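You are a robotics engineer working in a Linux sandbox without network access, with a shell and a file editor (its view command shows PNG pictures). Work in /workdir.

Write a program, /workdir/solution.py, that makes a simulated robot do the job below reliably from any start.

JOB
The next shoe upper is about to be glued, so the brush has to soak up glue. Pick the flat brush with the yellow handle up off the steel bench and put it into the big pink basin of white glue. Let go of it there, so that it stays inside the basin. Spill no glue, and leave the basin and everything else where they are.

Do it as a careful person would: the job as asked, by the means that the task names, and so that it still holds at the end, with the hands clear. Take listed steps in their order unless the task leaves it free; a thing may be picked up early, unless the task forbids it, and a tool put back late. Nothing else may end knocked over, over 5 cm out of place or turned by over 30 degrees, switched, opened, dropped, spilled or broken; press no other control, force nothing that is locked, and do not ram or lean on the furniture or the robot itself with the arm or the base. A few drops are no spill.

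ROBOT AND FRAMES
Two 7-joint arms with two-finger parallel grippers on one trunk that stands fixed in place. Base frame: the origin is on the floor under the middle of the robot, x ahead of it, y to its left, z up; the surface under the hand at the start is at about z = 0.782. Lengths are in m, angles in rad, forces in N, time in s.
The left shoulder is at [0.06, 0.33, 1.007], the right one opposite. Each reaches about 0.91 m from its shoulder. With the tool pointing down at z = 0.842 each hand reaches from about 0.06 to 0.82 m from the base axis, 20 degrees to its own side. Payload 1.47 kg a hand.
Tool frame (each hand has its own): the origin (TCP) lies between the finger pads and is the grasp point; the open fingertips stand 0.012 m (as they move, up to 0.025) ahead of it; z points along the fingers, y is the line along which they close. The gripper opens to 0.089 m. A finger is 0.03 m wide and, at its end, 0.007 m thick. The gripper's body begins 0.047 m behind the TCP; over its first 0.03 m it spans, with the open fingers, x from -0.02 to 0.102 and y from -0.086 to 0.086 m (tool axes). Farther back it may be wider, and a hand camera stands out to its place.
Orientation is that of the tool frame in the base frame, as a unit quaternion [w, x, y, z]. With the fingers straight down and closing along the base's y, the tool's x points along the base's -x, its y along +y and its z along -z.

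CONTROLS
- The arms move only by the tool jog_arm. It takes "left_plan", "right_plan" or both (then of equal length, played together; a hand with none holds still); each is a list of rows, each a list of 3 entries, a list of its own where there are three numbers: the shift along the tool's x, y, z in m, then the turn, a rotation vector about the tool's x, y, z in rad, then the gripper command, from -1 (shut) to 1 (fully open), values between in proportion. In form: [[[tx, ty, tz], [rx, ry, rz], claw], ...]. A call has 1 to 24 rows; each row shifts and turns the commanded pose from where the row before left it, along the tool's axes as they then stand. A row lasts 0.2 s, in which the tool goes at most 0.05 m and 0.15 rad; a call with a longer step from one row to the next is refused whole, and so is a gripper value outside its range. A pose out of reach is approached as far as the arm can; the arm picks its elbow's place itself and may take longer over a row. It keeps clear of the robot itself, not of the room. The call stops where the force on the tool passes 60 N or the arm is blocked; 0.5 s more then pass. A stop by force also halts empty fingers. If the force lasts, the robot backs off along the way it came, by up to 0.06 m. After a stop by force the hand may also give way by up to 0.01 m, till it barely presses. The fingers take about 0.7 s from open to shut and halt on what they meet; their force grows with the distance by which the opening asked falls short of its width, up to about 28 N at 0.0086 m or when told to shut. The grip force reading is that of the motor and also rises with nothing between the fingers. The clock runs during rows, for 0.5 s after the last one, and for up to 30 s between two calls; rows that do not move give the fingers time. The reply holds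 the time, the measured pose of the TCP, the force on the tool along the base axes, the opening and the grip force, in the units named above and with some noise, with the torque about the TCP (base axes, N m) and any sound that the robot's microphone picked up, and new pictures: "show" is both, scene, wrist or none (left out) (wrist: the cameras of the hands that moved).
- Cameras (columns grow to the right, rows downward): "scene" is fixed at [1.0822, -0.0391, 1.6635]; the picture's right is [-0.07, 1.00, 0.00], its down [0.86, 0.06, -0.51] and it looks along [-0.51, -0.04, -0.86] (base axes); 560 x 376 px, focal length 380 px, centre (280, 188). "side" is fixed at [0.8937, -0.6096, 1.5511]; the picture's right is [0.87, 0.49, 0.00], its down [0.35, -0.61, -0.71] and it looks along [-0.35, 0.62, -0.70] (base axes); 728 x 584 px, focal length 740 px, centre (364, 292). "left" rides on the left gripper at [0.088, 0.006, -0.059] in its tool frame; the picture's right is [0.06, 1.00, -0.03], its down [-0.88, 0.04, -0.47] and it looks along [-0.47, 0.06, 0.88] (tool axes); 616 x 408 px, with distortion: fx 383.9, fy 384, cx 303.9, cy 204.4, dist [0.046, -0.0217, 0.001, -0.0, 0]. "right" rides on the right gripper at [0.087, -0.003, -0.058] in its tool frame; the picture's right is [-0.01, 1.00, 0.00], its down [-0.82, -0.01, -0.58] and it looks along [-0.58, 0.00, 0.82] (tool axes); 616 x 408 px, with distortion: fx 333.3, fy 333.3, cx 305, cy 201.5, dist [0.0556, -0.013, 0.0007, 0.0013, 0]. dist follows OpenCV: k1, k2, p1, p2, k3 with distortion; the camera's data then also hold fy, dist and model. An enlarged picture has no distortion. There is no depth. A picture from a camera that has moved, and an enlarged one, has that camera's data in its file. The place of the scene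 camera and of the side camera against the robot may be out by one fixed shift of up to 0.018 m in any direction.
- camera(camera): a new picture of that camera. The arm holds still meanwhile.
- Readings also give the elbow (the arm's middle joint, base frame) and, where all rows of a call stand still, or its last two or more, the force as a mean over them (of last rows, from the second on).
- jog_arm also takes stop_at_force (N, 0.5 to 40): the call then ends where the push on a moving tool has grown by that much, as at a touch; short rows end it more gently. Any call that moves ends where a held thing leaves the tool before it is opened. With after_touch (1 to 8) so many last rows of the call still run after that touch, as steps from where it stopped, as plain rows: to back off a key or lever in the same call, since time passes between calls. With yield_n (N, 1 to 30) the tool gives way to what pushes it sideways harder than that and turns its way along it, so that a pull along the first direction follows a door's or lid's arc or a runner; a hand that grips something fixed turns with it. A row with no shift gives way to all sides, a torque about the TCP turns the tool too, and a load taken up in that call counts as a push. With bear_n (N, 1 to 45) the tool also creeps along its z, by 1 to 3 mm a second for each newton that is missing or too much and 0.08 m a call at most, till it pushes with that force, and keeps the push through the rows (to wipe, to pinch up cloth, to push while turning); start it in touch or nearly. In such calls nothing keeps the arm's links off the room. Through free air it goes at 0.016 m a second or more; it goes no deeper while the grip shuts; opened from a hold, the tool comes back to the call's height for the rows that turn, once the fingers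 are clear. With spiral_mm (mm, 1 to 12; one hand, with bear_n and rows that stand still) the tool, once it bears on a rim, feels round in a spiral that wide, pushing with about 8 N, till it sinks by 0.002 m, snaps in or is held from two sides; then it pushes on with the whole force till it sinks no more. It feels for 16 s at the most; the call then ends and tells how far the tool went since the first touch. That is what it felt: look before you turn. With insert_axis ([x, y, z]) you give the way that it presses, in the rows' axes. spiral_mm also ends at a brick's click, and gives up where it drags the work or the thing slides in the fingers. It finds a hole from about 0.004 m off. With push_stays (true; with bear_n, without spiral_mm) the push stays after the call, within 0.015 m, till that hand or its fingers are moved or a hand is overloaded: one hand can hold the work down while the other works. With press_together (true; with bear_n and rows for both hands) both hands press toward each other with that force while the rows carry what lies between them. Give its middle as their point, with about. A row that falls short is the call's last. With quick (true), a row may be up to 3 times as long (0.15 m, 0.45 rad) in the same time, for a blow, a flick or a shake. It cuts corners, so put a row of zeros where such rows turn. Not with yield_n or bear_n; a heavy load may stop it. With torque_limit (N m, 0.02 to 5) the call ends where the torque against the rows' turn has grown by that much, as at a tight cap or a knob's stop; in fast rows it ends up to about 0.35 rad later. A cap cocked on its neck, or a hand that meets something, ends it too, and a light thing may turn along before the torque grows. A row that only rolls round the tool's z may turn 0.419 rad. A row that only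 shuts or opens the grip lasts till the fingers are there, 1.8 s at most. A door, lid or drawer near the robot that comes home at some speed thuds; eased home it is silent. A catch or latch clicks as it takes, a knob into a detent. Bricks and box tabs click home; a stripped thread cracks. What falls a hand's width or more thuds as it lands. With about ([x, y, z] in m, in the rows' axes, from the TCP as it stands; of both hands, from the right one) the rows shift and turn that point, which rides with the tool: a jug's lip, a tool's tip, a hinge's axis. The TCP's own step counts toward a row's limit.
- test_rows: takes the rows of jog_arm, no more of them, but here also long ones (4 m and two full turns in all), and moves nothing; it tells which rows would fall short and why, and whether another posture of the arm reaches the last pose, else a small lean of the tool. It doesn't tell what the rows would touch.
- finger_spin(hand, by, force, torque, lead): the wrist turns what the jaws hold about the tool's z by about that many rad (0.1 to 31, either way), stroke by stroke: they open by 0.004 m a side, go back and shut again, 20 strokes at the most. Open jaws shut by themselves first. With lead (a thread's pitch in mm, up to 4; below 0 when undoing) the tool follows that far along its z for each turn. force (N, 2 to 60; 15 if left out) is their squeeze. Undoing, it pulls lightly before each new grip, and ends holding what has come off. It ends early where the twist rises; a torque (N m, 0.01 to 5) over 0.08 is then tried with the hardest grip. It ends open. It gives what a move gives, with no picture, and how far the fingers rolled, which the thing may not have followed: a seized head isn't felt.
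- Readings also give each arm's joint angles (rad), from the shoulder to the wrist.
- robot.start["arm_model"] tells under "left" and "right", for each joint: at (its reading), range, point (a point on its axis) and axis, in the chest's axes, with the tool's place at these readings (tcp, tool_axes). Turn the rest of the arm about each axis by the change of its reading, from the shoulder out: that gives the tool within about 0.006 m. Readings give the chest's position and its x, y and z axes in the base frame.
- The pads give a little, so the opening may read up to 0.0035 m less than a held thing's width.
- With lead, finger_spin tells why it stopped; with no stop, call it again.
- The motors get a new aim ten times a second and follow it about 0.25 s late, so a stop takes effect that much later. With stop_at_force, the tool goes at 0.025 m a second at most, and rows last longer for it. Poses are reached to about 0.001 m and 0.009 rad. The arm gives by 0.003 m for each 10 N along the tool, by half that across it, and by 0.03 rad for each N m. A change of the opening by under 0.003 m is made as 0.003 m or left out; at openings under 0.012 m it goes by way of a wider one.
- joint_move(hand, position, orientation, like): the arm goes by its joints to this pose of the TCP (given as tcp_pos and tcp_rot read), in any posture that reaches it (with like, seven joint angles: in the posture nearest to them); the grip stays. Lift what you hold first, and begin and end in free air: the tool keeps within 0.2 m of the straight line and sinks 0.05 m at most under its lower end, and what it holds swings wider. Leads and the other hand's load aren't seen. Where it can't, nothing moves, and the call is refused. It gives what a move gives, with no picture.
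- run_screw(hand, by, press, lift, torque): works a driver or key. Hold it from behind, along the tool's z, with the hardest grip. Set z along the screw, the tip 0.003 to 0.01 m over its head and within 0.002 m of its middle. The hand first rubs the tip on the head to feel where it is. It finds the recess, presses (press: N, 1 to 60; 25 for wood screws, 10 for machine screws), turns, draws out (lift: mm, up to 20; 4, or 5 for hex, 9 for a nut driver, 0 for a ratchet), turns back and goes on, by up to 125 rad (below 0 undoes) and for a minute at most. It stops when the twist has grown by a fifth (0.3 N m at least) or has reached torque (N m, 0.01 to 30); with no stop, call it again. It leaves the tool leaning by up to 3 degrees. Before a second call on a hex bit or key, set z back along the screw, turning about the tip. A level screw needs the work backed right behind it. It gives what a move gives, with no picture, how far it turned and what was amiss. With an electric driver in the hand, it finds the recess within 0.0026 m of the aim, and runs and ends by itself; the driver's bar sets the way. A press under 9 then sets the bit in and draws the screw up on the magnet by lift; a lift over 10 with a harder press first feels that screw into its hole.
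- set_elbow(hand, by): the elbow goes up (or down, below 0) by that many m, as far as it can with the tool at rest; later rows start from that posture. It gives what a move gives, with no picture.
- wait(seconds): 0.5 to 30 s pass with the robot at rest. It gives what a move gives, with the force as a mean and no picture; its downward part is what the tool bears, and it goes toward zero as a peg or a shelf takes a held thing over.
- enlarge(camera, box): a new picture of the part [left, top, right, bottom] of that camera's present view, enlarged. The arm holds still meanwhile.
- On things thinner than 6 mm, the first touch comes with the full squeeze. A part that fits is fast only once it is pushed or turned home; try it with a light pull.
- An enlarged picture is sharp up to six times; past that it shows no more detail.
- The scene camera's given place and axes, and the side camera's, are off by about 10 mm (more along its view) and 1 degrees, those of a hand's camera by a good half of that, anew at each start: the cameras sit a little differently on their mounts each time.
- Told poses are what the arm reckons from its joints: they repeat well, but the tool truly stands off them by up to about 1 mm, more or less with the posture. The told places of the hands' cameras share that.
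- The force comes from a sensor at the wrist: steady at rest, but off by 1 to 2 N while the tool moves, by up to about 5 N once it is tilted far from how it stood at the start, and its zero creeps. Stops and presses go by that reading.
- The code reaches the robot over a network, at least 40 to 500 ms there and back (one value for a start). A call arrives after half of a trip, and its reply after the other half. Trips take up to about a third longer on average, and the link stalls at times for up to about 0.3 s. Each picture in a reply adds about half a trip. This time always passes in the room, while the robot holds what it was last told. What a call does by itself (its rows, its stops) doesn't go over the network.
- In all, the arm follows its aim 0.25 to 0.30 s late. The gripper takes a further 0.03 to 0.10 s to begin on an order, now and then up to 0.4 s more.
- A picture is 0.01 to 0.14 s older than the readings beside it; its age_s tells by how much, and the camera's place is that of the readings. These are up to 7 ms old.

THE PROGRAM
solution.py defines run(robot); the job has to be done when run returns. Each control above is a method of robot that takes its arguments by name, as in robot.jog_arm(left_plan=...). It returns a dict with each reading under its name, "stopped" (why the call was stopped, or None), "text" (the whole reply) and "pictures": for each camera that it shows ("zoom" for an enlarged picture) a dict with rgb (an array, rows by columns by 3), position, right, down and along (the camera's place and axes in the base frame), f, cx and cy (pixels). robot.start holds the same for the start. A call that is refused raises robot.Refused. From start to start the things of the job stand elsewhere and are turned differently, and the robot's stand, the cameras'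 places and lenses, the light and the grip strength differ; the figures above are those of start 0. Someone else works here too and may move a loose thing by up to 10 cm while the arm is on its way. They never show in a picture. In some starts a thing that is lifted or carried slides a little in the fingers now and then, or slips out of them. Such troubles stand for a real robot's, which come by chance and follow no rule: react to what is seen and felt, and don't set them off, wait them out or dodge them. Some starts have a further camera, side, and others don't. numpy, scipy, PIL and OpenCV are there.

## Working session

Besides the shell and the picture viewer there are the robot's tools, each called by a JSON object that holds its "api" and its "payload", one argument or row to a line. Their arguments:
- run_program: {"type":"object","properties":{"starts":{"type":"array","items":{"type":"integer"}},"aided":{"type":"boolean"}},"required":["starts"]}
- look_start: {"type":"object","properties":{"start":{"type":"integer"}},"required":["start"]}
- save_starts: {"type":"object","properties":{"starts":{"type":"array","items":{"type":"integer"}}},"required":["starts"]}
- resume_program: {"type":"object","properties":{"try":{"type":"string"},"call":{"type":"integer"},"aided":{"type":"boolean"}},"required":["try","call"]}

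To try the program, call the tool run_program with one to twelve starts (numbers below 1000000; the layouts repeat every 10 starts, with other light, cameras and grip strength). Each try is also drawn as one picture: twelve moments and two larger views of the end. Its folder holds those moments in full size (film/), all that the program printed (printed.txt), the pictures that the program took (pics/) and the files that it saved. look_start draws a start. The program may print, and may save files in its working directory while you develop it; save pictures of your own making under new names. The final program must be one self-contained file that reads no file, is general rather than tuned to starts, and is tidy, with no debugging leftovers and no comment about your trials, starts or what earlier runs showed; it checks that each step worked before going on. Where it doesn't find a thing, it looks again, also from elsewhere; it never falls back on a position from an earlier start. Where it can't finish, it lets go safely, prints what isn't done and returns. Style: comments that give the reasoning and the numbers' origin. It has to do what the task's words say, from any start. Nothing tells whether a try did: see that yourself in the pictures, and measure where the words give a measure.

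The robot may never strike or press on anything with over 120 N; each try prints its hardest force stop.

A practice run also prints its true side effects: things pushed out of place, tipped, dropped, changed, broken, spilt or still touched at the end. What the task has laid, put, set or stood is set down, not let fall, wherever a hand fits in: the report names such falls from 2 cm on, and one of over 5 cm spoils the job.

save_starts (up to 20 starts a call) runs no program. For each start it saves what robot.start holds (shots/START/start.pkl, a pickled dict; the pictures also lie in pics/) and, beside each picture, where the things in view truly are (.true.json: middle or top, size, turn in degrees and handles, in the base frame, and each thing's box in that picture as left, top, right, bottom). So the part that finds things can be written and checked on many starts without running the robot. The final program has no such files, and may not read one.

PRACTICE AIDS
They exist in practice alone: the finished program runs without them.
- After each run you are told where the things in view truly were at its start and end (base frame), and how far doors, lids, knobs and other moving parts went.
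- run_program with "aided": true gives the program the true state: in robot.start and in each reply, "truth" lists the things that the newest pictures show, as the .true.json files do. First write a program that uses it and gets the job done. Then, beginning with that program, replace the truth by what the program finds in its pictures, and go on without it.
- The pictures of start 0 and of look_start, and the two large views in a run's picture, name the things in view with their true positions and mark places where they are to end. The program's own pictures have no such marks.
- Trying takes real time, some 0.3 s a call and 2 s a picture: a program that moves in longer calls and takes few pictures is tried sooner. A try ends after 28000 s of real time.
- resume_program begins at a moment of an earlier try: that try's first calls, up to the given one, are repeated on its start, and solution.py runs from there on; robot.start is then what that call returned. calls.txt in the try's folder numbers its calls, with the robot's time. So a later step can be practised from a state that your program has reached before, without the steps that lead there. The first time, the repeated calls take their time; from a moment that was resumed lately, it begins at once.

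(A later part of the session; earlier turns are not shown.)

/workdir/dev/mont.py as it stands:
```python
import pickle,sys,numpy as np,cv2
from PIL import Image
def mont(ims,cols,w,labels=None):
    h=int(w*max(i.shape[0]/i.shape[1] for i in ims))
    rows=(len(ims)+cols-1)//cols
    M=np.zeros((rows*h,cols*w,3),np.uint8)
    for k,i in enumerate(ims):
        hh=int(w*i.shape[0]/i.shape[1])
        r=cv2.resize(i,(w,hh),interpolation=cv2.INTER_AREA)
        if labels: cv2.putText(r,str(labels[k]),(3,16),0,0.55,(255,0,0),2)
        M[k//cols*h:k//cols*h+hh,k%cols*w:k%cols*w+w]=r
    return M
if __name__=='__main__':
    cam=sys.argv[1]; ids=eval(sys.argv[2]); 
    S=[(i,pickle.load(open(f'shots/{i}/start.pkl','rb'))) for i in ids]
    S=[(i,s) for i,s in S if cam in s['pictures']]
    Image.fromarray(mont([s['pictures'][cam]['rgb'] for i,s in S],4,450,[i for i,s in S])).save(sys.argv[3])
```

View /workdir/dev/m_scene.png

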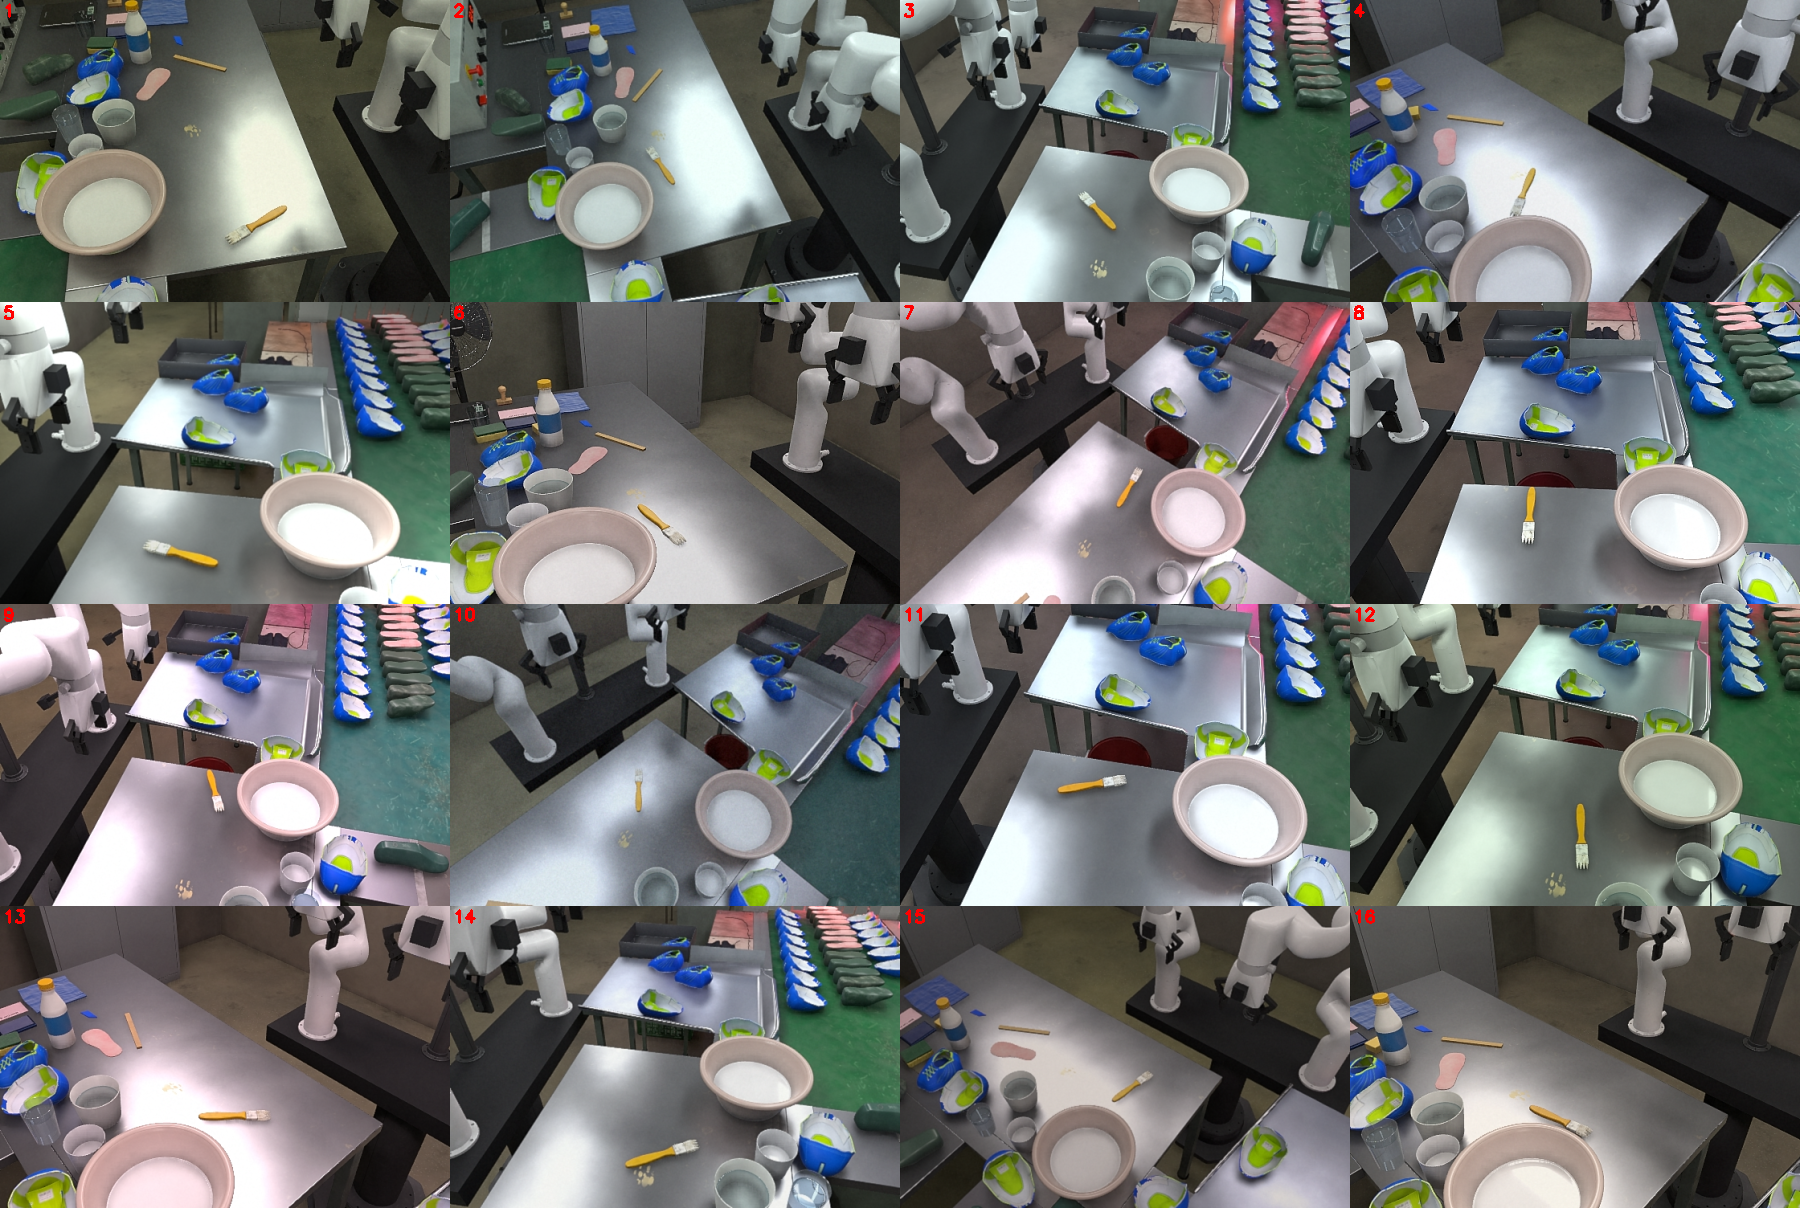

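View /workdir/dev/m_right.png

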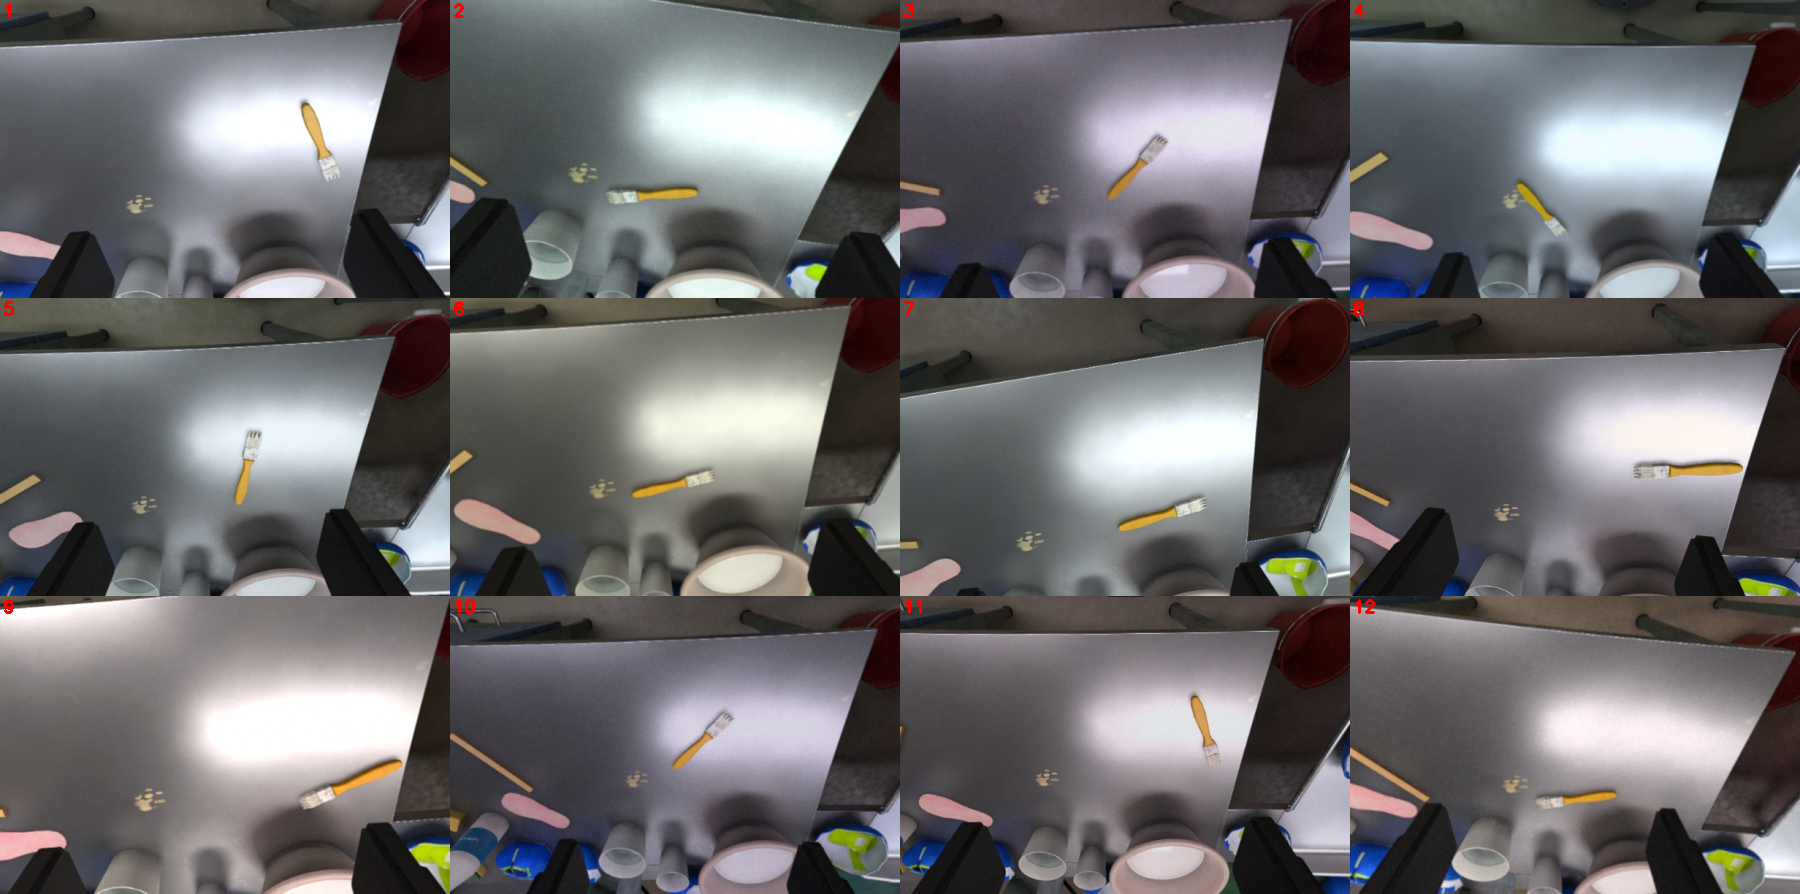

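View /workdir/dev/m_side.png

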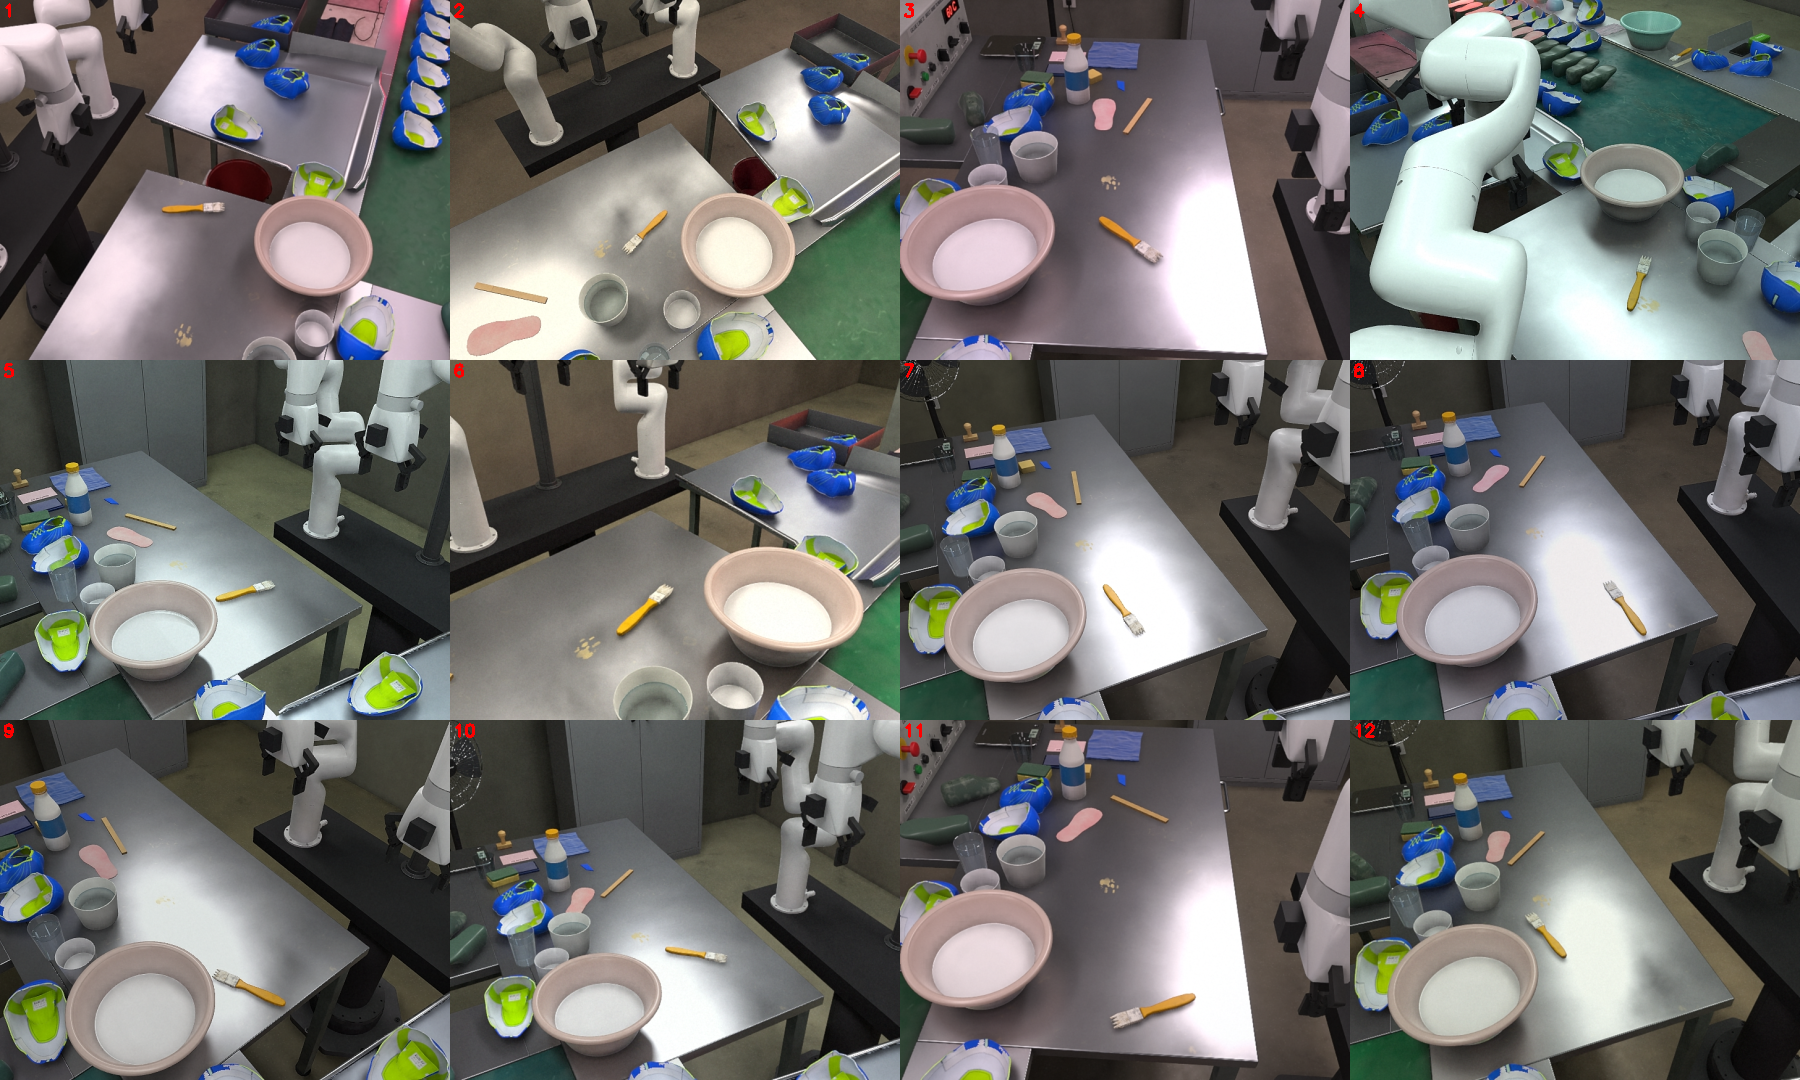

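```bash
cd /workdir; cat > solution.py <<'E'
import numpy as np, pickle
from scipy.spatial.transform import Rotation as Rot
def quat(R):
    q=Rot.from_matrix(R).as_quat(); return [float(q[3]),float(q[0]),float(q[1]),float(q[2])]
DOWN=np.array([[-1,0,0],[0,1,0],[0,0,-1.]])
def run(robot):
    log=[]
    s=robot.start
    print(s['truth'])
    def keep(n,r):
        log.append((n,r)); print(n, r['text'][:1500]); return r
    keep('e',robot.enlarge(camera='side',box=[437,260,720,495]))
    keep('e',robot.enlarge(camera='side',box=[200,335,340,465]))
    # gripper in front of the side camera
    Rz=lambda a:Rot.from_euler('z',a,degrees=True).as_matrix()
    Ry=lambda a:Rot.from_euler('y',a,degrees=True).as_matrix()
    keep('test',robot.test_rows(right_plan=[[[-0.5,0.2,0.2],[0,0,0],1]]))
    keep('jm',robot.joint_move(hand='right',position=[0.68,-0.1,1.08],orientation=quat(Rz(20)@Ry(-10)@DOWN)))
    keep('c',robot.camera(camera='right'))
    keep('jm',robot.joint_move(hand='right',position=[0.6,-0.15,0.9],orientation=quat(Rz(25)@Ry(-35)@DOWN)))
    keep('c',robot.camera(camera='right'))
    keep('c',robot.camera(camera='side'))
    keep('jm',robot.joint_move(hand='right',position=[0.52,-0.19,0.88],orientation=quat(Rz(-41)@DOWN)))
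    keep('c',robot.camera(camera='right'))
    keep('c',robot.camera(camera='side'))
    keep('j',robot.jog_arm(right_plan=[[[0,0,0],[0,0,0],-0.5]],show='both'))
    keep('c',robot.camera(camera='side'))
    pickle.dump(log,open('log.pkl','wb'))
E
```

```text
(no output)
```

{"api": "run_program", "payload": {
  "starts": [0],
  "aided": true
}}

```text
start 0: the program ran to its end; ended at 13 s after 13 calls; force stops 0; side effects: none; picture: runs/002_start0/film.png
truly, at the start (base frame, m): glue brush middle [0.506, -0.178, 0.787], turned 139.0 degrees; pink glue basin middle [0.832, -0.035, 0.839], turned -89.0 degrees; open upper on the side table middle [0.468, 0.352, 0.802]
truly, at the end (base frame, m): glue brush middle [0.506, -0.178, 0.787], turned 139.0 degrees; pink glue basin middle [0.832, -0.035, 0.839], turned -89.0 degrees; pot of rinsing water middle [0.805, -0.366, 0.824], turned -50.0 degrees; small glue tub middle [0.887, -0.243, 0.822], turned -74.0 degrees; open upper on the side table middle [0.468, 0.352, 0.802]
-0.627, 1.532, -2.885]
right_elbow: [0.2829, -0.311, 1.2039]
chest position: [0.0002, -0.0001, 1.0069]
chest axes: [[1.0, -0.0001, 0.0], [0.0001, 1.0, 0.0], [0.0, 0.0, 1.0]]
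c taken
jm t: 6.8
left_tcp_pos: [0.3821, 0.0861, 1.1162]
left_tcp_rot: [0.0, 0.0, 1.0, 0.0]
left_ft_force: [-0.1, -0.2, -0.2]
left_torque: [0.03, -0.01, -0.01]
left_opening: 0.0887
left_grasp_force: 0.0
left_joint angles: [0.794, -0.241, -0.124, 1.864, -0.03, 1.517, -2.466]
left_elbow: [0.0511, 0.3482, 1.3041]
right_tcp_pos: [0.5995, -0.1501, 0.9002]
right_tcp_rot: [0.295, -0.206, 0.931, 0.062]
right_ft_force: [1.3, 0.2, 1.0]
right_torque: [-0.07, 0.25, 0.02]
right_opening: 0.0887
right_grasp_force: 0.1
right_joint angles: [-0.737, 0.333, 0.97, 2.267, -0.894, 0.129, -2.595]
right_elbow: [0.181, -0.3808, 1.2742]
chest position: [0.0, 0.0, 1.0069]
chest axes: [[1.0, -0.0001, 0.0], [0.0001, 1.0, 0.0], [0.0, 0.0, 1.0]]
c taken
c taken
jm t: 9.3
left_tcp_pos: [0.3821, 0.0862, 1.1161]
left_tcp_rot: [0.0, 0.0, 1.0, 0.0]
left_ft_force: [-0.1, 0.0, -0.1]
left_torque: [0.01, -0.01, 0.0]
left_opening: 0.0887
left_grasp_force: 0.0
left_joint angles: [0.794, -0.241, -0.124, 1.864, -0.03, 1.517, -2.466]
left_elbow: [0.0511, 0.3482, 1.3041]
right_tcp_pos: [0.5196, -0.1897, 0.8804]
right_tcp_rot: [0.0, 0.351, 0.936, 0.0]
right_ft_force: [0.2, 0.1, -0.1]
right_torque: [-0.02, 0.03, -0.01]
right_opening: 0.0887
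right_grasp_force: 0.0
right_joint angles: [-0.218, 0.164, 0.529, 2.131, -0.108, 0.873, -2.049]
right_elbow: [0.1561, -0.324, 1.289]
chest position: [0.0, 0.0, 1.0069]
chest axes: [[1.0, 0.0, 0.0001], [0.0, 1.0, 0.0], [-0.0001, 0.0, 1.0]]
c taken
c taken
j t: 12.1
left_tcp_pos: [0.3821, 0.0862, 1.1161]
left_tcp_rot: [0.0, 0.0, 1.0, 0.0]
left_ft_force: [-0.1, 0.1, -0.3]
left_mean force: [-0.12, -0.02, -0.24]
left_torque: [-0.02, -0.02, -0.01]
left_opening: 0.0887
left_grasp_force: 0.1
left_joint angles: [0.794, -0.241, -0.124, 1.864, -0.03, 1.517, -2.466]
left_elbow: [0.0511, 0.3482, 1.3041]
right_tcp_pos: [0.52, -0.1898, 0.8803]
right_tcp_rot: [0.0, 0.349, 0.937, -0.001]
right_ft_force: [-0.1, 0.1, -0.1]
right_mean force: [0.05, 0.1, -0.17]
right_torque: [-0.02, 0.0, -0.01]
right_opening: 0.022
right_grasp_force: 0.2
right_joint angles: [-0.218, 0.166, 0.531, 2.129, -0.11, 0.873, -2.049]
right_elbow: [0.1561, -0.324, 1.289]
right joints allow a turn about the tool's z of: [5.061, -1.047]
chest position: [0.0001, 0.0, 1.0069]
chest axes: [[1.0, 0.0, 0.0], [0.0, 1.0, 0.0], [0.0, 0.0, 1.0]]
c taken
```

```bash
cd /workdir; ls -R runs/002_start0 | head -60; cat runs/002_start0/calls.txt; head -c 2500 runs/002_start0/printed.txt; python3 -c "
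import pickle
L=pickle.load(open('runs/002_start0/log.pkl','rb'))
for n,r in L: print(n,list(r.keys()),{c:(p['rgb'].shape,list(p)) for c,p in r['pictures'].items()})
" | cut -c1-700
```

```text
runs/002_start0:
calls.txt
film
film.png
log.pkl
pics
printed.txt
solution.py

runs/002_start0/film:
00_0s.png
01_0s.png
02_7s.png
03_7s.png
04_7s.png
05_7s.png
06_12s.png
07_12s.png
08_12s.png
09_12s.png
10_13s.png
11_13s.png

runs/002_start0/pics:
000_left.json
000_left.png
000_right.json
000_right.png
000_scene.json
000_scene.png
000_side.json
000_side.png
001_zoom.json
001_zoom.png
002_zoom.json
002_zoom.png
005_right.json
005_right.png
008_right.json
008_right.png
009_side.json
009_side.png
011_right.json
011_right.png
012_side.json
012_side.png
013_right.json
013_right.png
013_scene.json
013_scene.png
014_side.json
014_side.png
1 0.2 s enlarge
2 0.5 s enlarge
3 0.9 s test_rows
4 3.7 s joint_move
5 4.1 s camera
6 6.8 s joint_move
7 7.0 s camera
8 7.4 s camera
9 9.3 s joint_move
10 9.6 s camera
11 10.0 s camera
12 12.1 s jog_arm
13 12.7 s camera
[{'name': 'glue brush', 'centre': [0.506, -0.178, 0.787], 'size': [0.177, 0.028, 0.012], 'yaw': 139.0, 'tilt': 0, 'foot_top_z': [0.781, 0.793]}, {'name': 'pink glue basin', 'centre': [0.832, -0.035, 0.839], 'size': [0.286, 0.286, 0.115], 'yaw': -89.0, 'tilt': 0, 'foot_top_z': [0.781, 0.896]}, {'name': 'open upper on the side table', 'centre': [0.468, 0.352, 0.802], 'corners': [[0.575, 0.328, 0.812], [0.568, 0.373, 0.813], [0.422, 0.391, 0.817], [0.421, 0.313, 0.826]], 'top_z': 0.861}]
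e 2.49 times; it has an f, cx and cy of its own
e 4.49 times; it has an f, cx and cy of its own
test right hand would fall short: row 1 (row 1: the arm is stretched; short by 0.169 m and 0.0 rad; no clear posture reaches the last pose from here)
jm t: 3.7
left_tcp_pos: [0.3822, 0.0864, 1.1162]
left_tcp_rot: [0.0, 0.0, 1.0, 0.0]
left_ft_force: [-0.2, -0.2, -0.2]
left_torque: [0.02, -0.03, -0.01]
left_opening: 0.0887
left_grasp_force: 0.2
left_joint angles: [0.794, -0.243, -0.124, 1.864, -0.03, 1.517, -2.466]
left_elbow: [0.0511, 0.3482, 1.3041]
right_tcp_pos: [0.6801, -0.1001, 1.0803]
right_tcp_rot: [0.084, -0.174, 0.981, 0.014]
right_ft_force: [0.5, -0.5, 0.5]
right_torque: [0.06, 0.07, 0.01]
right_opening: 0.0887
right_grasp_force: 0.1
right_joint angles: [-0.108, 0.735, 0.946, 0.934, -0.627, 1.532, -2.885]
right_elbow: [0.2829, -0.311, 1.2039]
chest position: [0.0002, -0.0001, 1.0069]
chest axes: [[1.0, -0.0001, 0.0], [0.0001, 1.0, 0.0], [0.0, 0.0, 1.0]]
c taken
jm t: 6.8
left_tcp_pos: [0.3821, 0.0861, 1.1162]
left_tcp_rot: [0.0, 0.0, 1.0, 0.0]
left_ft_force: [-0.1, -0.2, -0.2]
left_torque: [0.03, -0.01, -0.01]
left_opening: 0.0887
left_grasp_force: 0.0
left_joint angles: [0.794, -0.241, -0.124, 1.864, -0.03, 1.517, -2.466]
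left_elbow: [0.0511, 0.3482, 1.3041]
right_tcp_pos: [0.5995, -0.1501, 0.9002]
right_tcp_rot: [0.295, -0.206, 0.931, 0.062]
right_ft_force: [1.3, 0.2, 1.0]
right_torque: [-0.07, 0.25, 0.02]
right_opening: 0.0887
right_grasp_force: 0.1
right_joint angles: [-0.737, 0.333, 0.97, 2.267, -0.894, 0.129, -2.595]
right_elbow: [0.181, -0.3808, 1.2742]
chest position: [0.0, 0.0, 1.0069]
chest axes: [[1.0, -0.0001, 0.0], [0.0001, 1.0, 0.0], [0.0, 0.0, 1.0]]
c taken
c taken
jm t: 9.3
left_tcp_pos: [0.3821, 0.0862, 1.1161]
left_tcp_rot: [0.0, 0.0, 1.0, 0.0]
left_ft_force: [-0.1, 0.0, -0.1]
left_torque: [0.01, -0.01, 0.0]
left_opening: 0.0887
left_grasp_force: 0.0
left_joint angles: [0.794, -0.241, -0.124, 1.864, -0.03, 1.517, -2.466]
left_elbow: [0.0511, 0.3482, 1.304e ['stopped', 'text', '2.49 times; it has an f, cx and cy of its own', 'truth', 'pictures'] {'zoom': ((584, 728, 3), ['position', 'right', 'down', 'along', 'f', 'cx', 'cy', 'age_s', 'rgb'])}
e ['stopped', 'text', '4.49 times; it has an f, cx and cy of its own', 'truth', 'pictures'] {'zoom': ((584, 728, 3), ['position', 'right', 'down', 'along', 'f', 'cx', 'cy', 'age_s', 'rgb'])}
test ['stopped', 'text', 'right hand would fall short', 'truth', 'pictures'] {}
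jm ['stopped', 'text', 't', 'left_tcp_pos', 'left_tcp_rot', 'left_ft_force', 'left_torque', 'left_opening', 'left_grasp_force', 'left_joint angles', 'left_elbow', 'right_tcp_pos', 'right_tcp_rot', 'right_ft_force', 'right_torque', 'right_opening', 'right_grasp_force', 'right_joint angles', 'right_elbow', 'chest position', 'chest axes', 'truth', 'pictures'] {}
c ['stopped', 'text', 'taken', 'truth', 'pictures'] {'right': ((408, 616, 3), ['position', 'right', 'down', 'along', 'f', 'cx', 'cy', 'fy', 'dist', 'model', 'age_s', 'rgb'])}
jm ['stopped', 'text', 't', 'left_tcp_pos', 'left_tcp_rot', 'left_ft_force', 'left_torque', 'left_opening', 'left_grasp_force', 'left_joint angles', 'left_elbow', 'right_tcp_pos', 'right_tcp_rot', 'right_ft_force', 'right_torque', 'right_opening', 'right_grasp_force', 'right_joint angles', 'right_elbow', 'chest position', 'chest axes', 'truth', 'pictures'] {}
c ['stopped', 'text', 'taken', 'truth', 'pictures'] {'right': ((408, 616, 3), ['position', 'right', 'down', 'along', 'f', 'cx', 'cy', 'fy', 'dist', 'model', 'age_s', 'rgb'])}
c ['stopped', 'text', 'taken', 'truth', 'pictures'] {'side': ((584, 728, 3), ['position', 'right', 'down', 'along', 'f', 'cx', 'cy', 'age_s', 'rgb'])}
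jm ['stopped', 'text', 't', 'left_tcp_pos', 'left_tcp_rot', 'left_ft_force', 'left_torque', 'left_opening', 'left_grasp_force', 'left_joint angles', 'left_elbow', 'right_tcp_pos', 'right_tcp_rot', 'right_ft_force', 'right_torque', 'right_opening', 'right_grasp_force', 'right_joint angles', 'right_elbow', 'chest position', 'chest axes', 'truth', 'pictures'] {}
c ['stopped', 'text', 'taken', 'truth', 'pictures'] {'right': ((408, 616, 3), ['position', 'right', 'down', 'along', 'f', 'cx', 'cy', 'fy', 'dist', 'model', 'age_s', 'rgb'])}
c ['stopped', 'text', 'taken', 'truth', 'pictures'] {'side': ((584, 728, 3), ['position', 'right', 'down', 'along', 'f', 'cx', 'cy', 'age_s', 'rgb'])}
j ['stopped', 'text', 't', 'left_tcp_pos', 'left_tcp_rot', 'left_ft_force', 'left_mean force', 'left_torque', 'left_opening', 'left_grasp_force', 'left_joint angles', 'left_elbow', 'right_tcp_pos', 'right_tcp_rot', 'right_ft_force', 'right_mean force', 'right_torque', 'right_opening', 'right_grasp_force', 'right_joint angles', 'right_elbow', "right joints allow a turn about the tool's z of", 'chest position', 'chest axes', 'truth', 'pictures'] {'scene': ((376, 560, 3), ['position', 'right', 'down', 'along', 'f', 'cx', 'cy', 'age_s', 'rgb']), 'right': ((408, 616, 3), ['position', 'right', 'down', 'along', 'f', 'cx', 'cy', 'fy', 'dist', 'model', 'age_s', 'rgb'])}
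c ['stopped', 'text', 'taken', 'truth', 'pictures'] {'side': ((584, 728, 3), ['position', 'right', 'down', 'along', 'f', 'cx', 'cy', 'age_s', 'rgb'])}
```

```bash
cd /workdir; cat > dev/mm.py <<'E'
import sys,numpy as np
from PIL import Image
sys.path.insert(0,'/workdir/dev')
from mont import mont
out,cols,w=sys.argv[1],int(sys.argv[2]),int(sys.argv[3])
fs=sys.argv[4:]
Image.fromarray(mont([np.array(Image.open(f).convert('RGB')) for f in fs],cols,w,[f.replace('runs/','').replace('/pics','').replace('/film','')[-28:-4] for f in fs])).save(out)
E
P=runs/002_start0/pics; python3 dev/mm.py dev/a.png 3 600 $P/001_zoom.png $P/002_zoom.png $P/009_side.png $P/012_side.png $P/014_side.png $P/013_scene.png $P/005_right.png $P/008_right.png $P/011_right.png
```

```text
(no output)
```

View /workdir/dev/a.png

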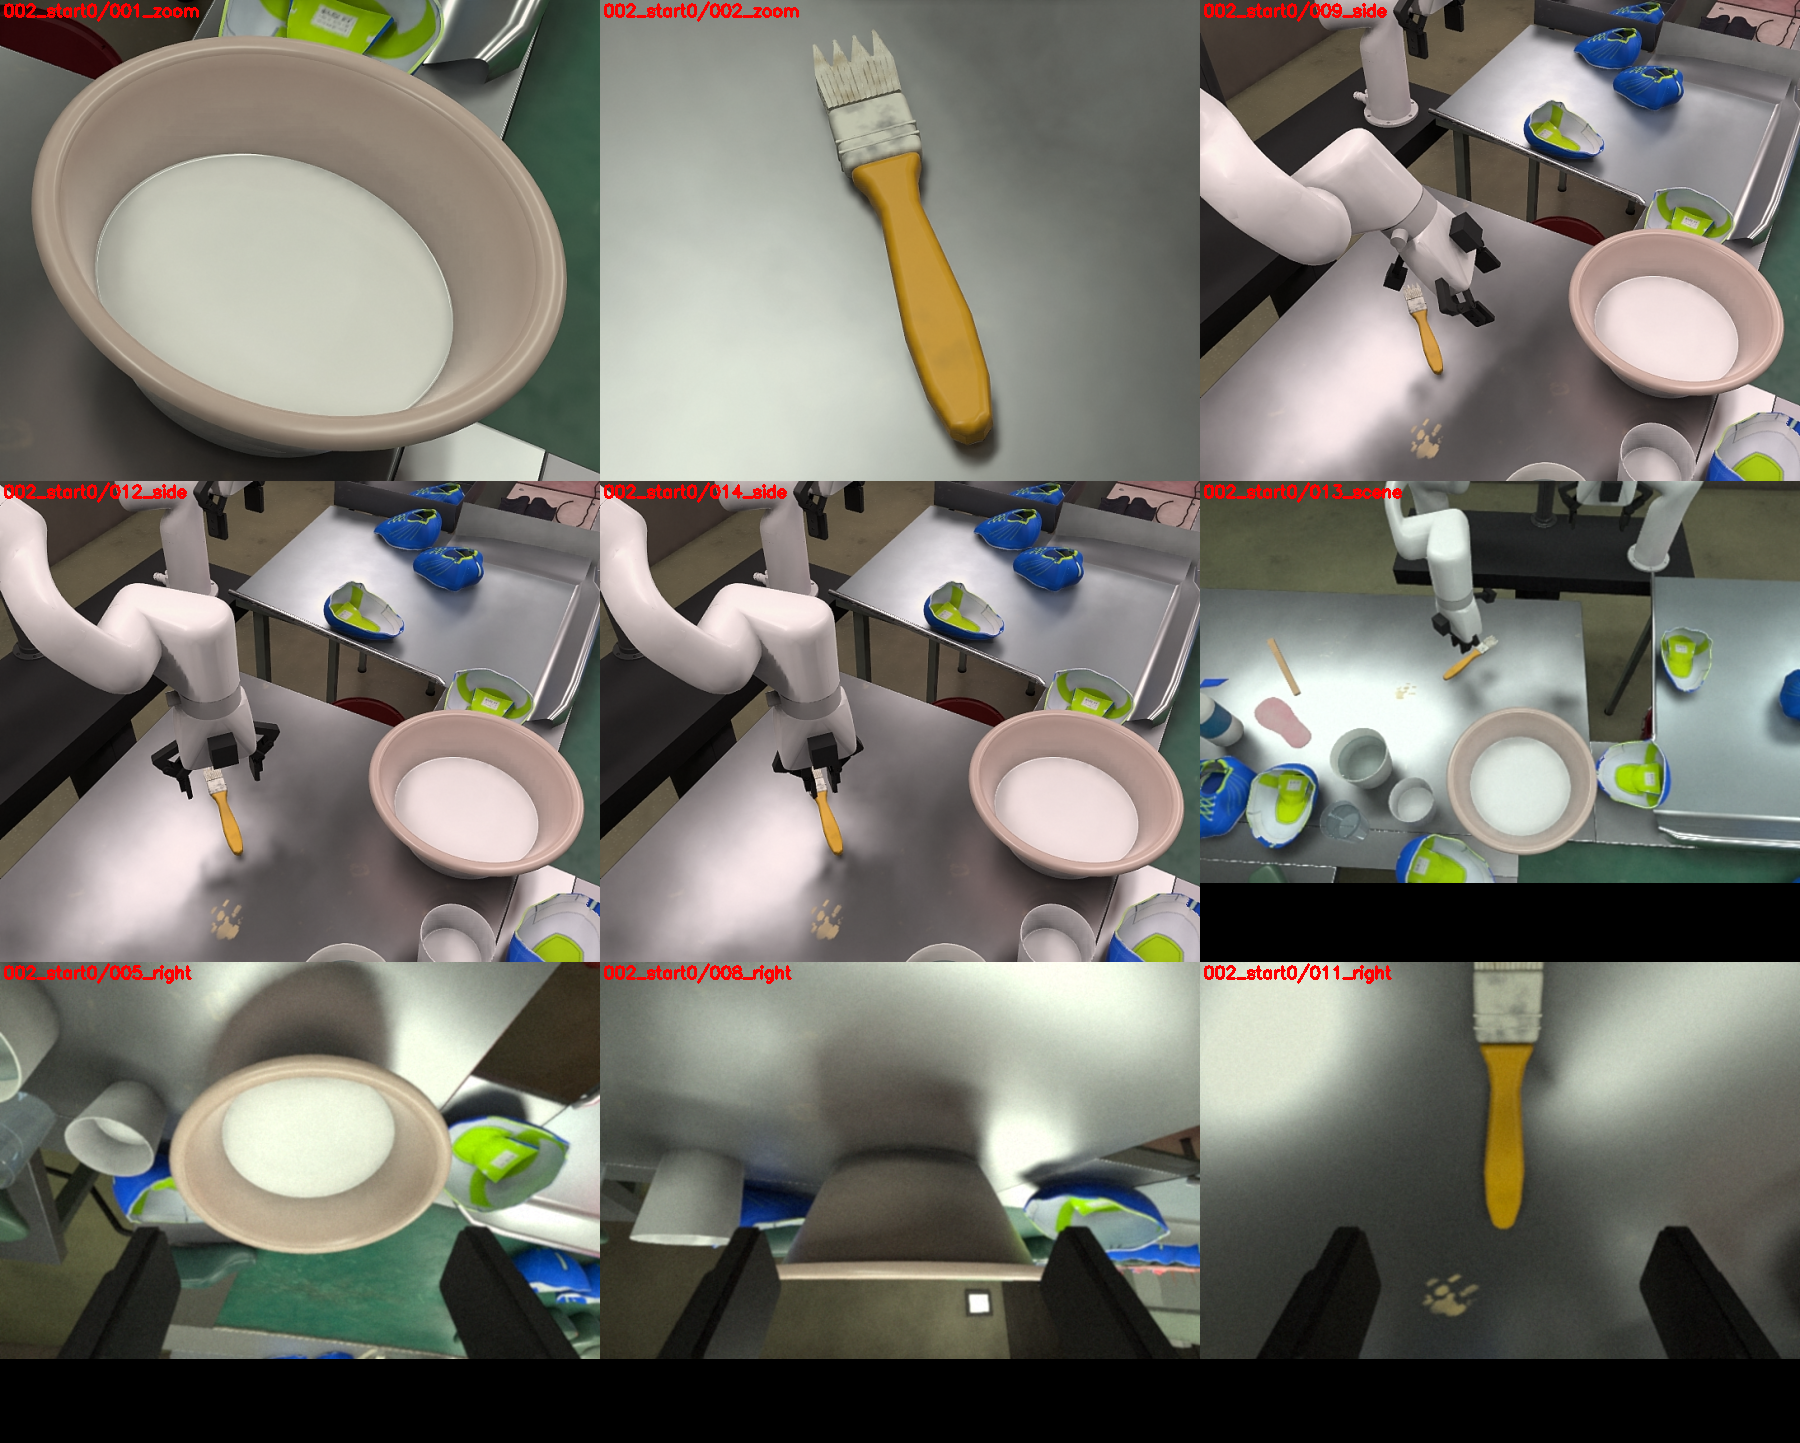

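```bash
cd /workdir; cat > dev/geo.py <<'E'
import numpy as np,cv2,json,pickle
from PIL import Image
def load(path):
    p=json.load(open(path+'.json'))
    for k in ('position','right','down','along'): p[k]=np.array(p[k])
    p['rgb']=np.array(Image.open(path+'.png').convert('RGB')); return p
def proj(p,X):
    X=np.atleast_2d(X)-p['position']
    z=X@p['along']; x=X@p['right']/z; y=X@p['down']/z
    if 'dist' in p:
        k1,k2,p1,p2,k3=p['dist']; r=x*x+y*y; g=1+k1*r+k2*r*r+k3*r**3
        x,y=x*g+2*p1*x*y+p2*(r+2*x*x), y*g+p1*(r+2*y*y)+2*p2*x*y
    return np.c_[p['f']*x+p['cx'],p.get('fy',p['f'])*y+p['cy']]
def rays(p,uv):
    uv=np.atleast_2d(uv).astype(float)
    K=np.array([[p['f'],0,p['cx']],[0,p.get('fy',p['f']),p['cy']],[0,0,1]])
    n=cv2.undistortPoints(uv.reshape(-1,1,2),K,np.array(p.get('dist',np.zeros(5)),float)).reshape(-1,2)
    return n[:,:1]*p['right']+n[:,1:]*p['down']+p['along']
def onz(p,uv,z):
    d=rays(p,uv); return p['position']+d*((z-p['position'][2])/d[:,2:])
def circ(c,r,z,n=200):
    a=np.linspace(0,2*np.pi,n); return np.c_[c[0]+r*np.cos(a),c[1]+r*np.sin(a),np.full(n,z)]
def fitc(P):
    A=np.c_[2*P[:,:2],np.ones(len(P))]; s=np.linalg.lstsq(A,(P[:,:2]**2).sum(1),rcond=None)[0]
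    return s[:2],np.sqrt(s[2]+s[0]**2+s[1]**2)
E
python3 - <<'E'
import sys; sys.path.insert(0,'dev')
from geo import *
P='runs/002_start0/pics/'
p=load(P+'001_zoom'); k=728/600
rim=np.array([[33,200],[60,115],[130,58],[230,37],[350,55],[470,115],[545,200],[566,280],[530,380],[450,432],[340,450],[220,428],[120,362],[55,280]])*k
c,r=fitc(onz(p,rim,0.891)); print('rim',c,r)
glue=np.array([[95,270],[110,215],[160,172],[240,154],[330,172],[400,217],[443,275],[453,325],[440,375],[415,408]])*k
for z in (0.79,0.80,0.81,0.82,0.83,0.84): print(z,fitc(onz(p,glue,z)))
p=load(P+'008_right')
im=cv2.resize(p['rgb'],None,fx=3,fy=3,interpolation=cv2.INTER_CUBIC)
for r,z in((0.143,0.891),(0.085,0.781),(0.095,0.79),(0.105,0.83),(0.115,0.86)):
    for u in proj(p,circ((0.832,-0.035),r,z)): cv2.circle(im,tuple((u*3).astype(int).tolist()),1,(255,0,0),-1)
Image.fromarray(im[500:1050,450:1450]).save('dev/a.png')
p=load(P+'011_right')
hsv=cv2.cvtColor(p['rgb'],cv2.COLOR_RGB2HSV); m=(hsv[...,1]>130)&(hsv[...,2]>80)
v,u=np.nonzero(m); X=onz(p,np.c_[u,v],0.789)-[0.506,-0.178,0]; a=np.radians(139)
s=X[:,0]*np.cos(a)+X[:,1]*np.sin(a); t=-X[:,0]*np.sin(a)+X[:,1]*np.cos(a)
print(s.min(),s.max())
for b in np.arange(-0.09,0.04,0.005):
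    q=(s>b)&(s<b+0.002)
    if q.any(): print(round(b,3),round(t[q].min(),4),round(t[q].max(),4),round(np.ptp(t[q]),4))
E
```

```text
rim [ 0.83556581 -0.01686403] 0.14636846239656323
0.79 (array([0.83241426, 0.01466408]), np.float64(0.10940673134910733))
0.8 (array([0.83321949, 0.00646195]), np.float64(0.10796924966011312))
0.81 (array([ 0.83402471, -0.00174018]), np.float64(0.10653176797112618))
0.82 (array([ 0.83482994, -0.00994231]), np.float64(0.10509428628213607))
0.83 (array([ 0.83563517, -0.01814444]), np.float64(0.1036568045931448))
0.84 (array([ 0.83644039, -0.02634657]), np.float64(0.10221932290415403))
-0.09331740268988792 0.02663010041895648
-0.09 -0.0054 0.0075 0.0128
-0.085 -0.0071 0.0093 0.0164
-0.08 -0.0082 0.0098 0.018
-0.075 -0.0093 0.0109 0.0202
-0.07 -0.0098 0.0114 0.0212
-0.065 -0.0103 0.0119 0.0221
-0.06 -0.0101 0.0117 0.0218
-0.055 -0.0105 0.0122 0.0227
-0.05 -0.0109 0.0121 0.0229
-0.045 -0.0107 0.0119 0.0226
-0.04 -0.0105 0.0118 0.0222
-0.035 -0.0097 0.0111 0.0208
-0.03 -0.0095 0.0109 0.0205
-0.025 -0.0093 0.0103 0.0196
-0.02 -0.0086 0.0096 0.0182
-0.015 -0.0084 0.009 0.0174
-0.01 -0.0078 0.0084 0.0161
-0.005 -0.0076 0.0083 0.0158
0.0 -0.0069 0.0077 0.0146
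0.005 -0.0072 0.0076 0.0147
0.01 -0.0079 0.0079 0.0159
0.015 -0.0087 0.0088 0.0174
0.02 -0.0111 0.0108 0.0219
0.025 -0.0118 0.0116 0.0234
```

View /workdir/dev/a.png

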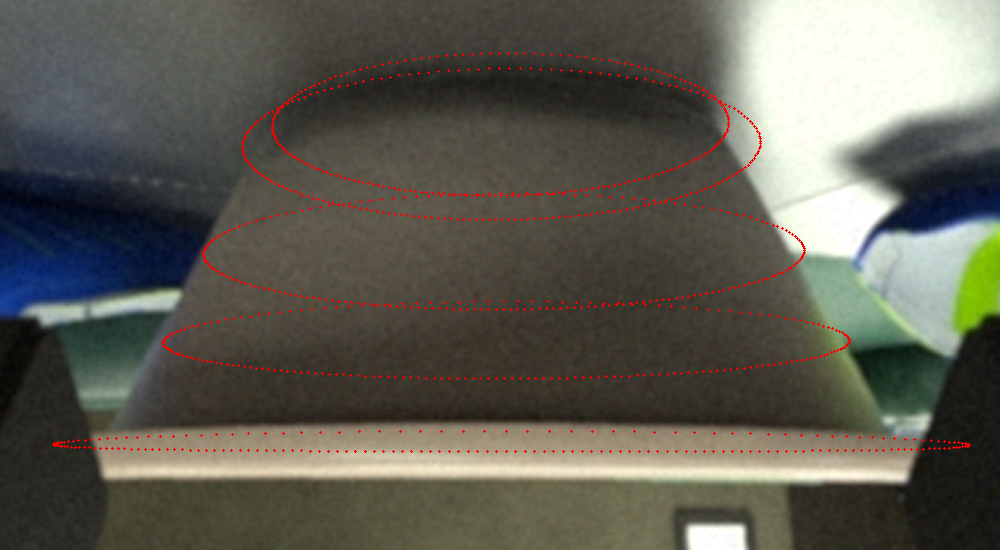

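```bash
cd /workdir; cat > solution.py <<'E'
import numpy as np, pickle
from scipy.spatial.transform import Rotation as Rot
def quat(R):
    q=Rot.from_matrix(R).as_quat(); return [float(q[3]),float(q[0]),float(q[1]),float(q[2])]
def unit(v): v=np.array(v,float); return v/np.linalg.norm(v)
def run(robot):
    s=robot.start
    cam=s['pictures']['side']
    mid=np.array([0.56,-0.2,1.03])
    v=unit(mid-cam['position']); z=unit(np.cross(v,[0,0,1.]))
    def px(X):
        d=X-cam['position']; return np.array([d@cam['right'],d@cam['down']])/(d@cam['along'])*cam['f']+[cam['cx'],cam['cy']]
    c=px(mid); box=[int(max(0,c[0]-170)),int(c[1]-136),int(max(0,c[0]-170)+340),int(c[1]+136)]
    print(z,box)
    for R in (np.c_[np.cross(v,z),v,z],np.c_[-v,np.cross(z,-v),z]):
        r=robot.joint_move(hand='right',position=(mid+0.09*z).tolist(),orientation=quat(R))
        print(r['right_tcp_pos'],r['right_tcp_rot'],r['right_joint angles'])
        for g in (1,0,-0.5):
            r=robot.jog_arm(right_plan=[[[0,0,0],[0,0,0],g]])
            robot.enlarge(camera='side',box=box)
E
```

```text
(no output)
```

{"api": "run_program", "payload": {
  "starts": [0],
  "aided": true
}}

```text
start 0: the program ran to its end; ended at 18 s after 14 calls; force stops 0; side effects: none; picture: runs/003_start0/film.png
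truly, at the start (base frame, m): glue brush middle [0.506, -0.178, 0.787], turned 139.0 degrees; pink glue basin middle [0.832, -0.035, 0.839], turned -89.0 degrees; open upper on the side table middle [0.468, 0.352, 0.802]
truly, at the end (base frame, m): glue brush middle [0.506, -0.178, 0.787], turned 139.0 degrees; pink glue basin middle [0.832, -0.035, 0.839], turned -89.0 degrees; small glue tub middle [0.887, -0.243, 0.822], turned -74.0 degrees; pot of rinsing water middle [0.805, -0.366, 0.824], turned -50.0 degrees; open upper on the side table middle [0.468, 0.352, 0.802]; beaker of clean water middle [0.938, -0.364, 0.832], turned -81.0 degrees; upper on the end plate middle [1.001, -0.192, 0.8]
[ 0.77527961  0.63161818 -0.        ] [106, 159, 446, 431]
[0.6303, -0.1435, 1.03] [0.707, -0.47, 0.527, -0.033] [0.283, 0.068, -0.129, 2.325, 2.471, 0.948, -0.33]
[0.6296, -0.1427, 1.0299] [-0.476, 0.705, -0.039, 0.524] [0.311, 0.068, -0.155, 2.327, 2.475, 0.949, -1.906]
```

```bash
cd /workdir; ls runs/003_start0/pics; python3 - <<'E'
import sys,glob; sys.path.insert(0,'dev')
from geo import *
from mont import mont
from scipy.spatial.transform import Rotation as Rot
fs=sorted(glob.glob('runs/003_start0/pics/*zoom.png'))
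poses=[([0.6303, -0.1435, 1.03],[0.707, -0.47, 0.527, -0.033])]*3+[([0.6296, -0.1427, 1.0299],[-0.476, 0.705, -0.039, 0.524])]*3
ims=[]
for k,(f,(t,q)) in enumerate(zip(fs,poses)):
    if k in(0,1): continue
    p=load(f[:-4]); R=Rot.from_quat(q[1:]+q[:1]).as_matrix(); im=cv2.resize(p['rgb'],None,fx=1.25,fy=1.25)
    ax=R[:,0] if k<3 else R[:,1]
    for a in np.arange(-0.12,0.121,0.02):
        for z in np.arange(-0.2,0.041,0.02):
            u=proj(p,t+a*ax+z*R[:,2])[0]*1.25
            cv2.circle(im,tuple(u.astype(int).tolist()),2,(0,255,0) if abs(a)<1e-6 or abs(z)<1e-6 or abs(z+.1)<1e-6 else (255,0,0),-1)
    ims.append(im)
Image.fromarray(mont(ims,2,910)).save('dev/a.png')
E
```

```text
000_left.json
000_left.png
000_right.json
000_right.png
000_scene.json
000_scene.png
000_side.json
000_side.png
004_zoom.json
004_zoom.png
006_zoom.json
006_zoom.png
008_zoom.json
008_zoom.png
012_zoom.json
012_zoom.png
014_zoom.json
014_zoom.png
017_zoom.json
017_zoom.png
```

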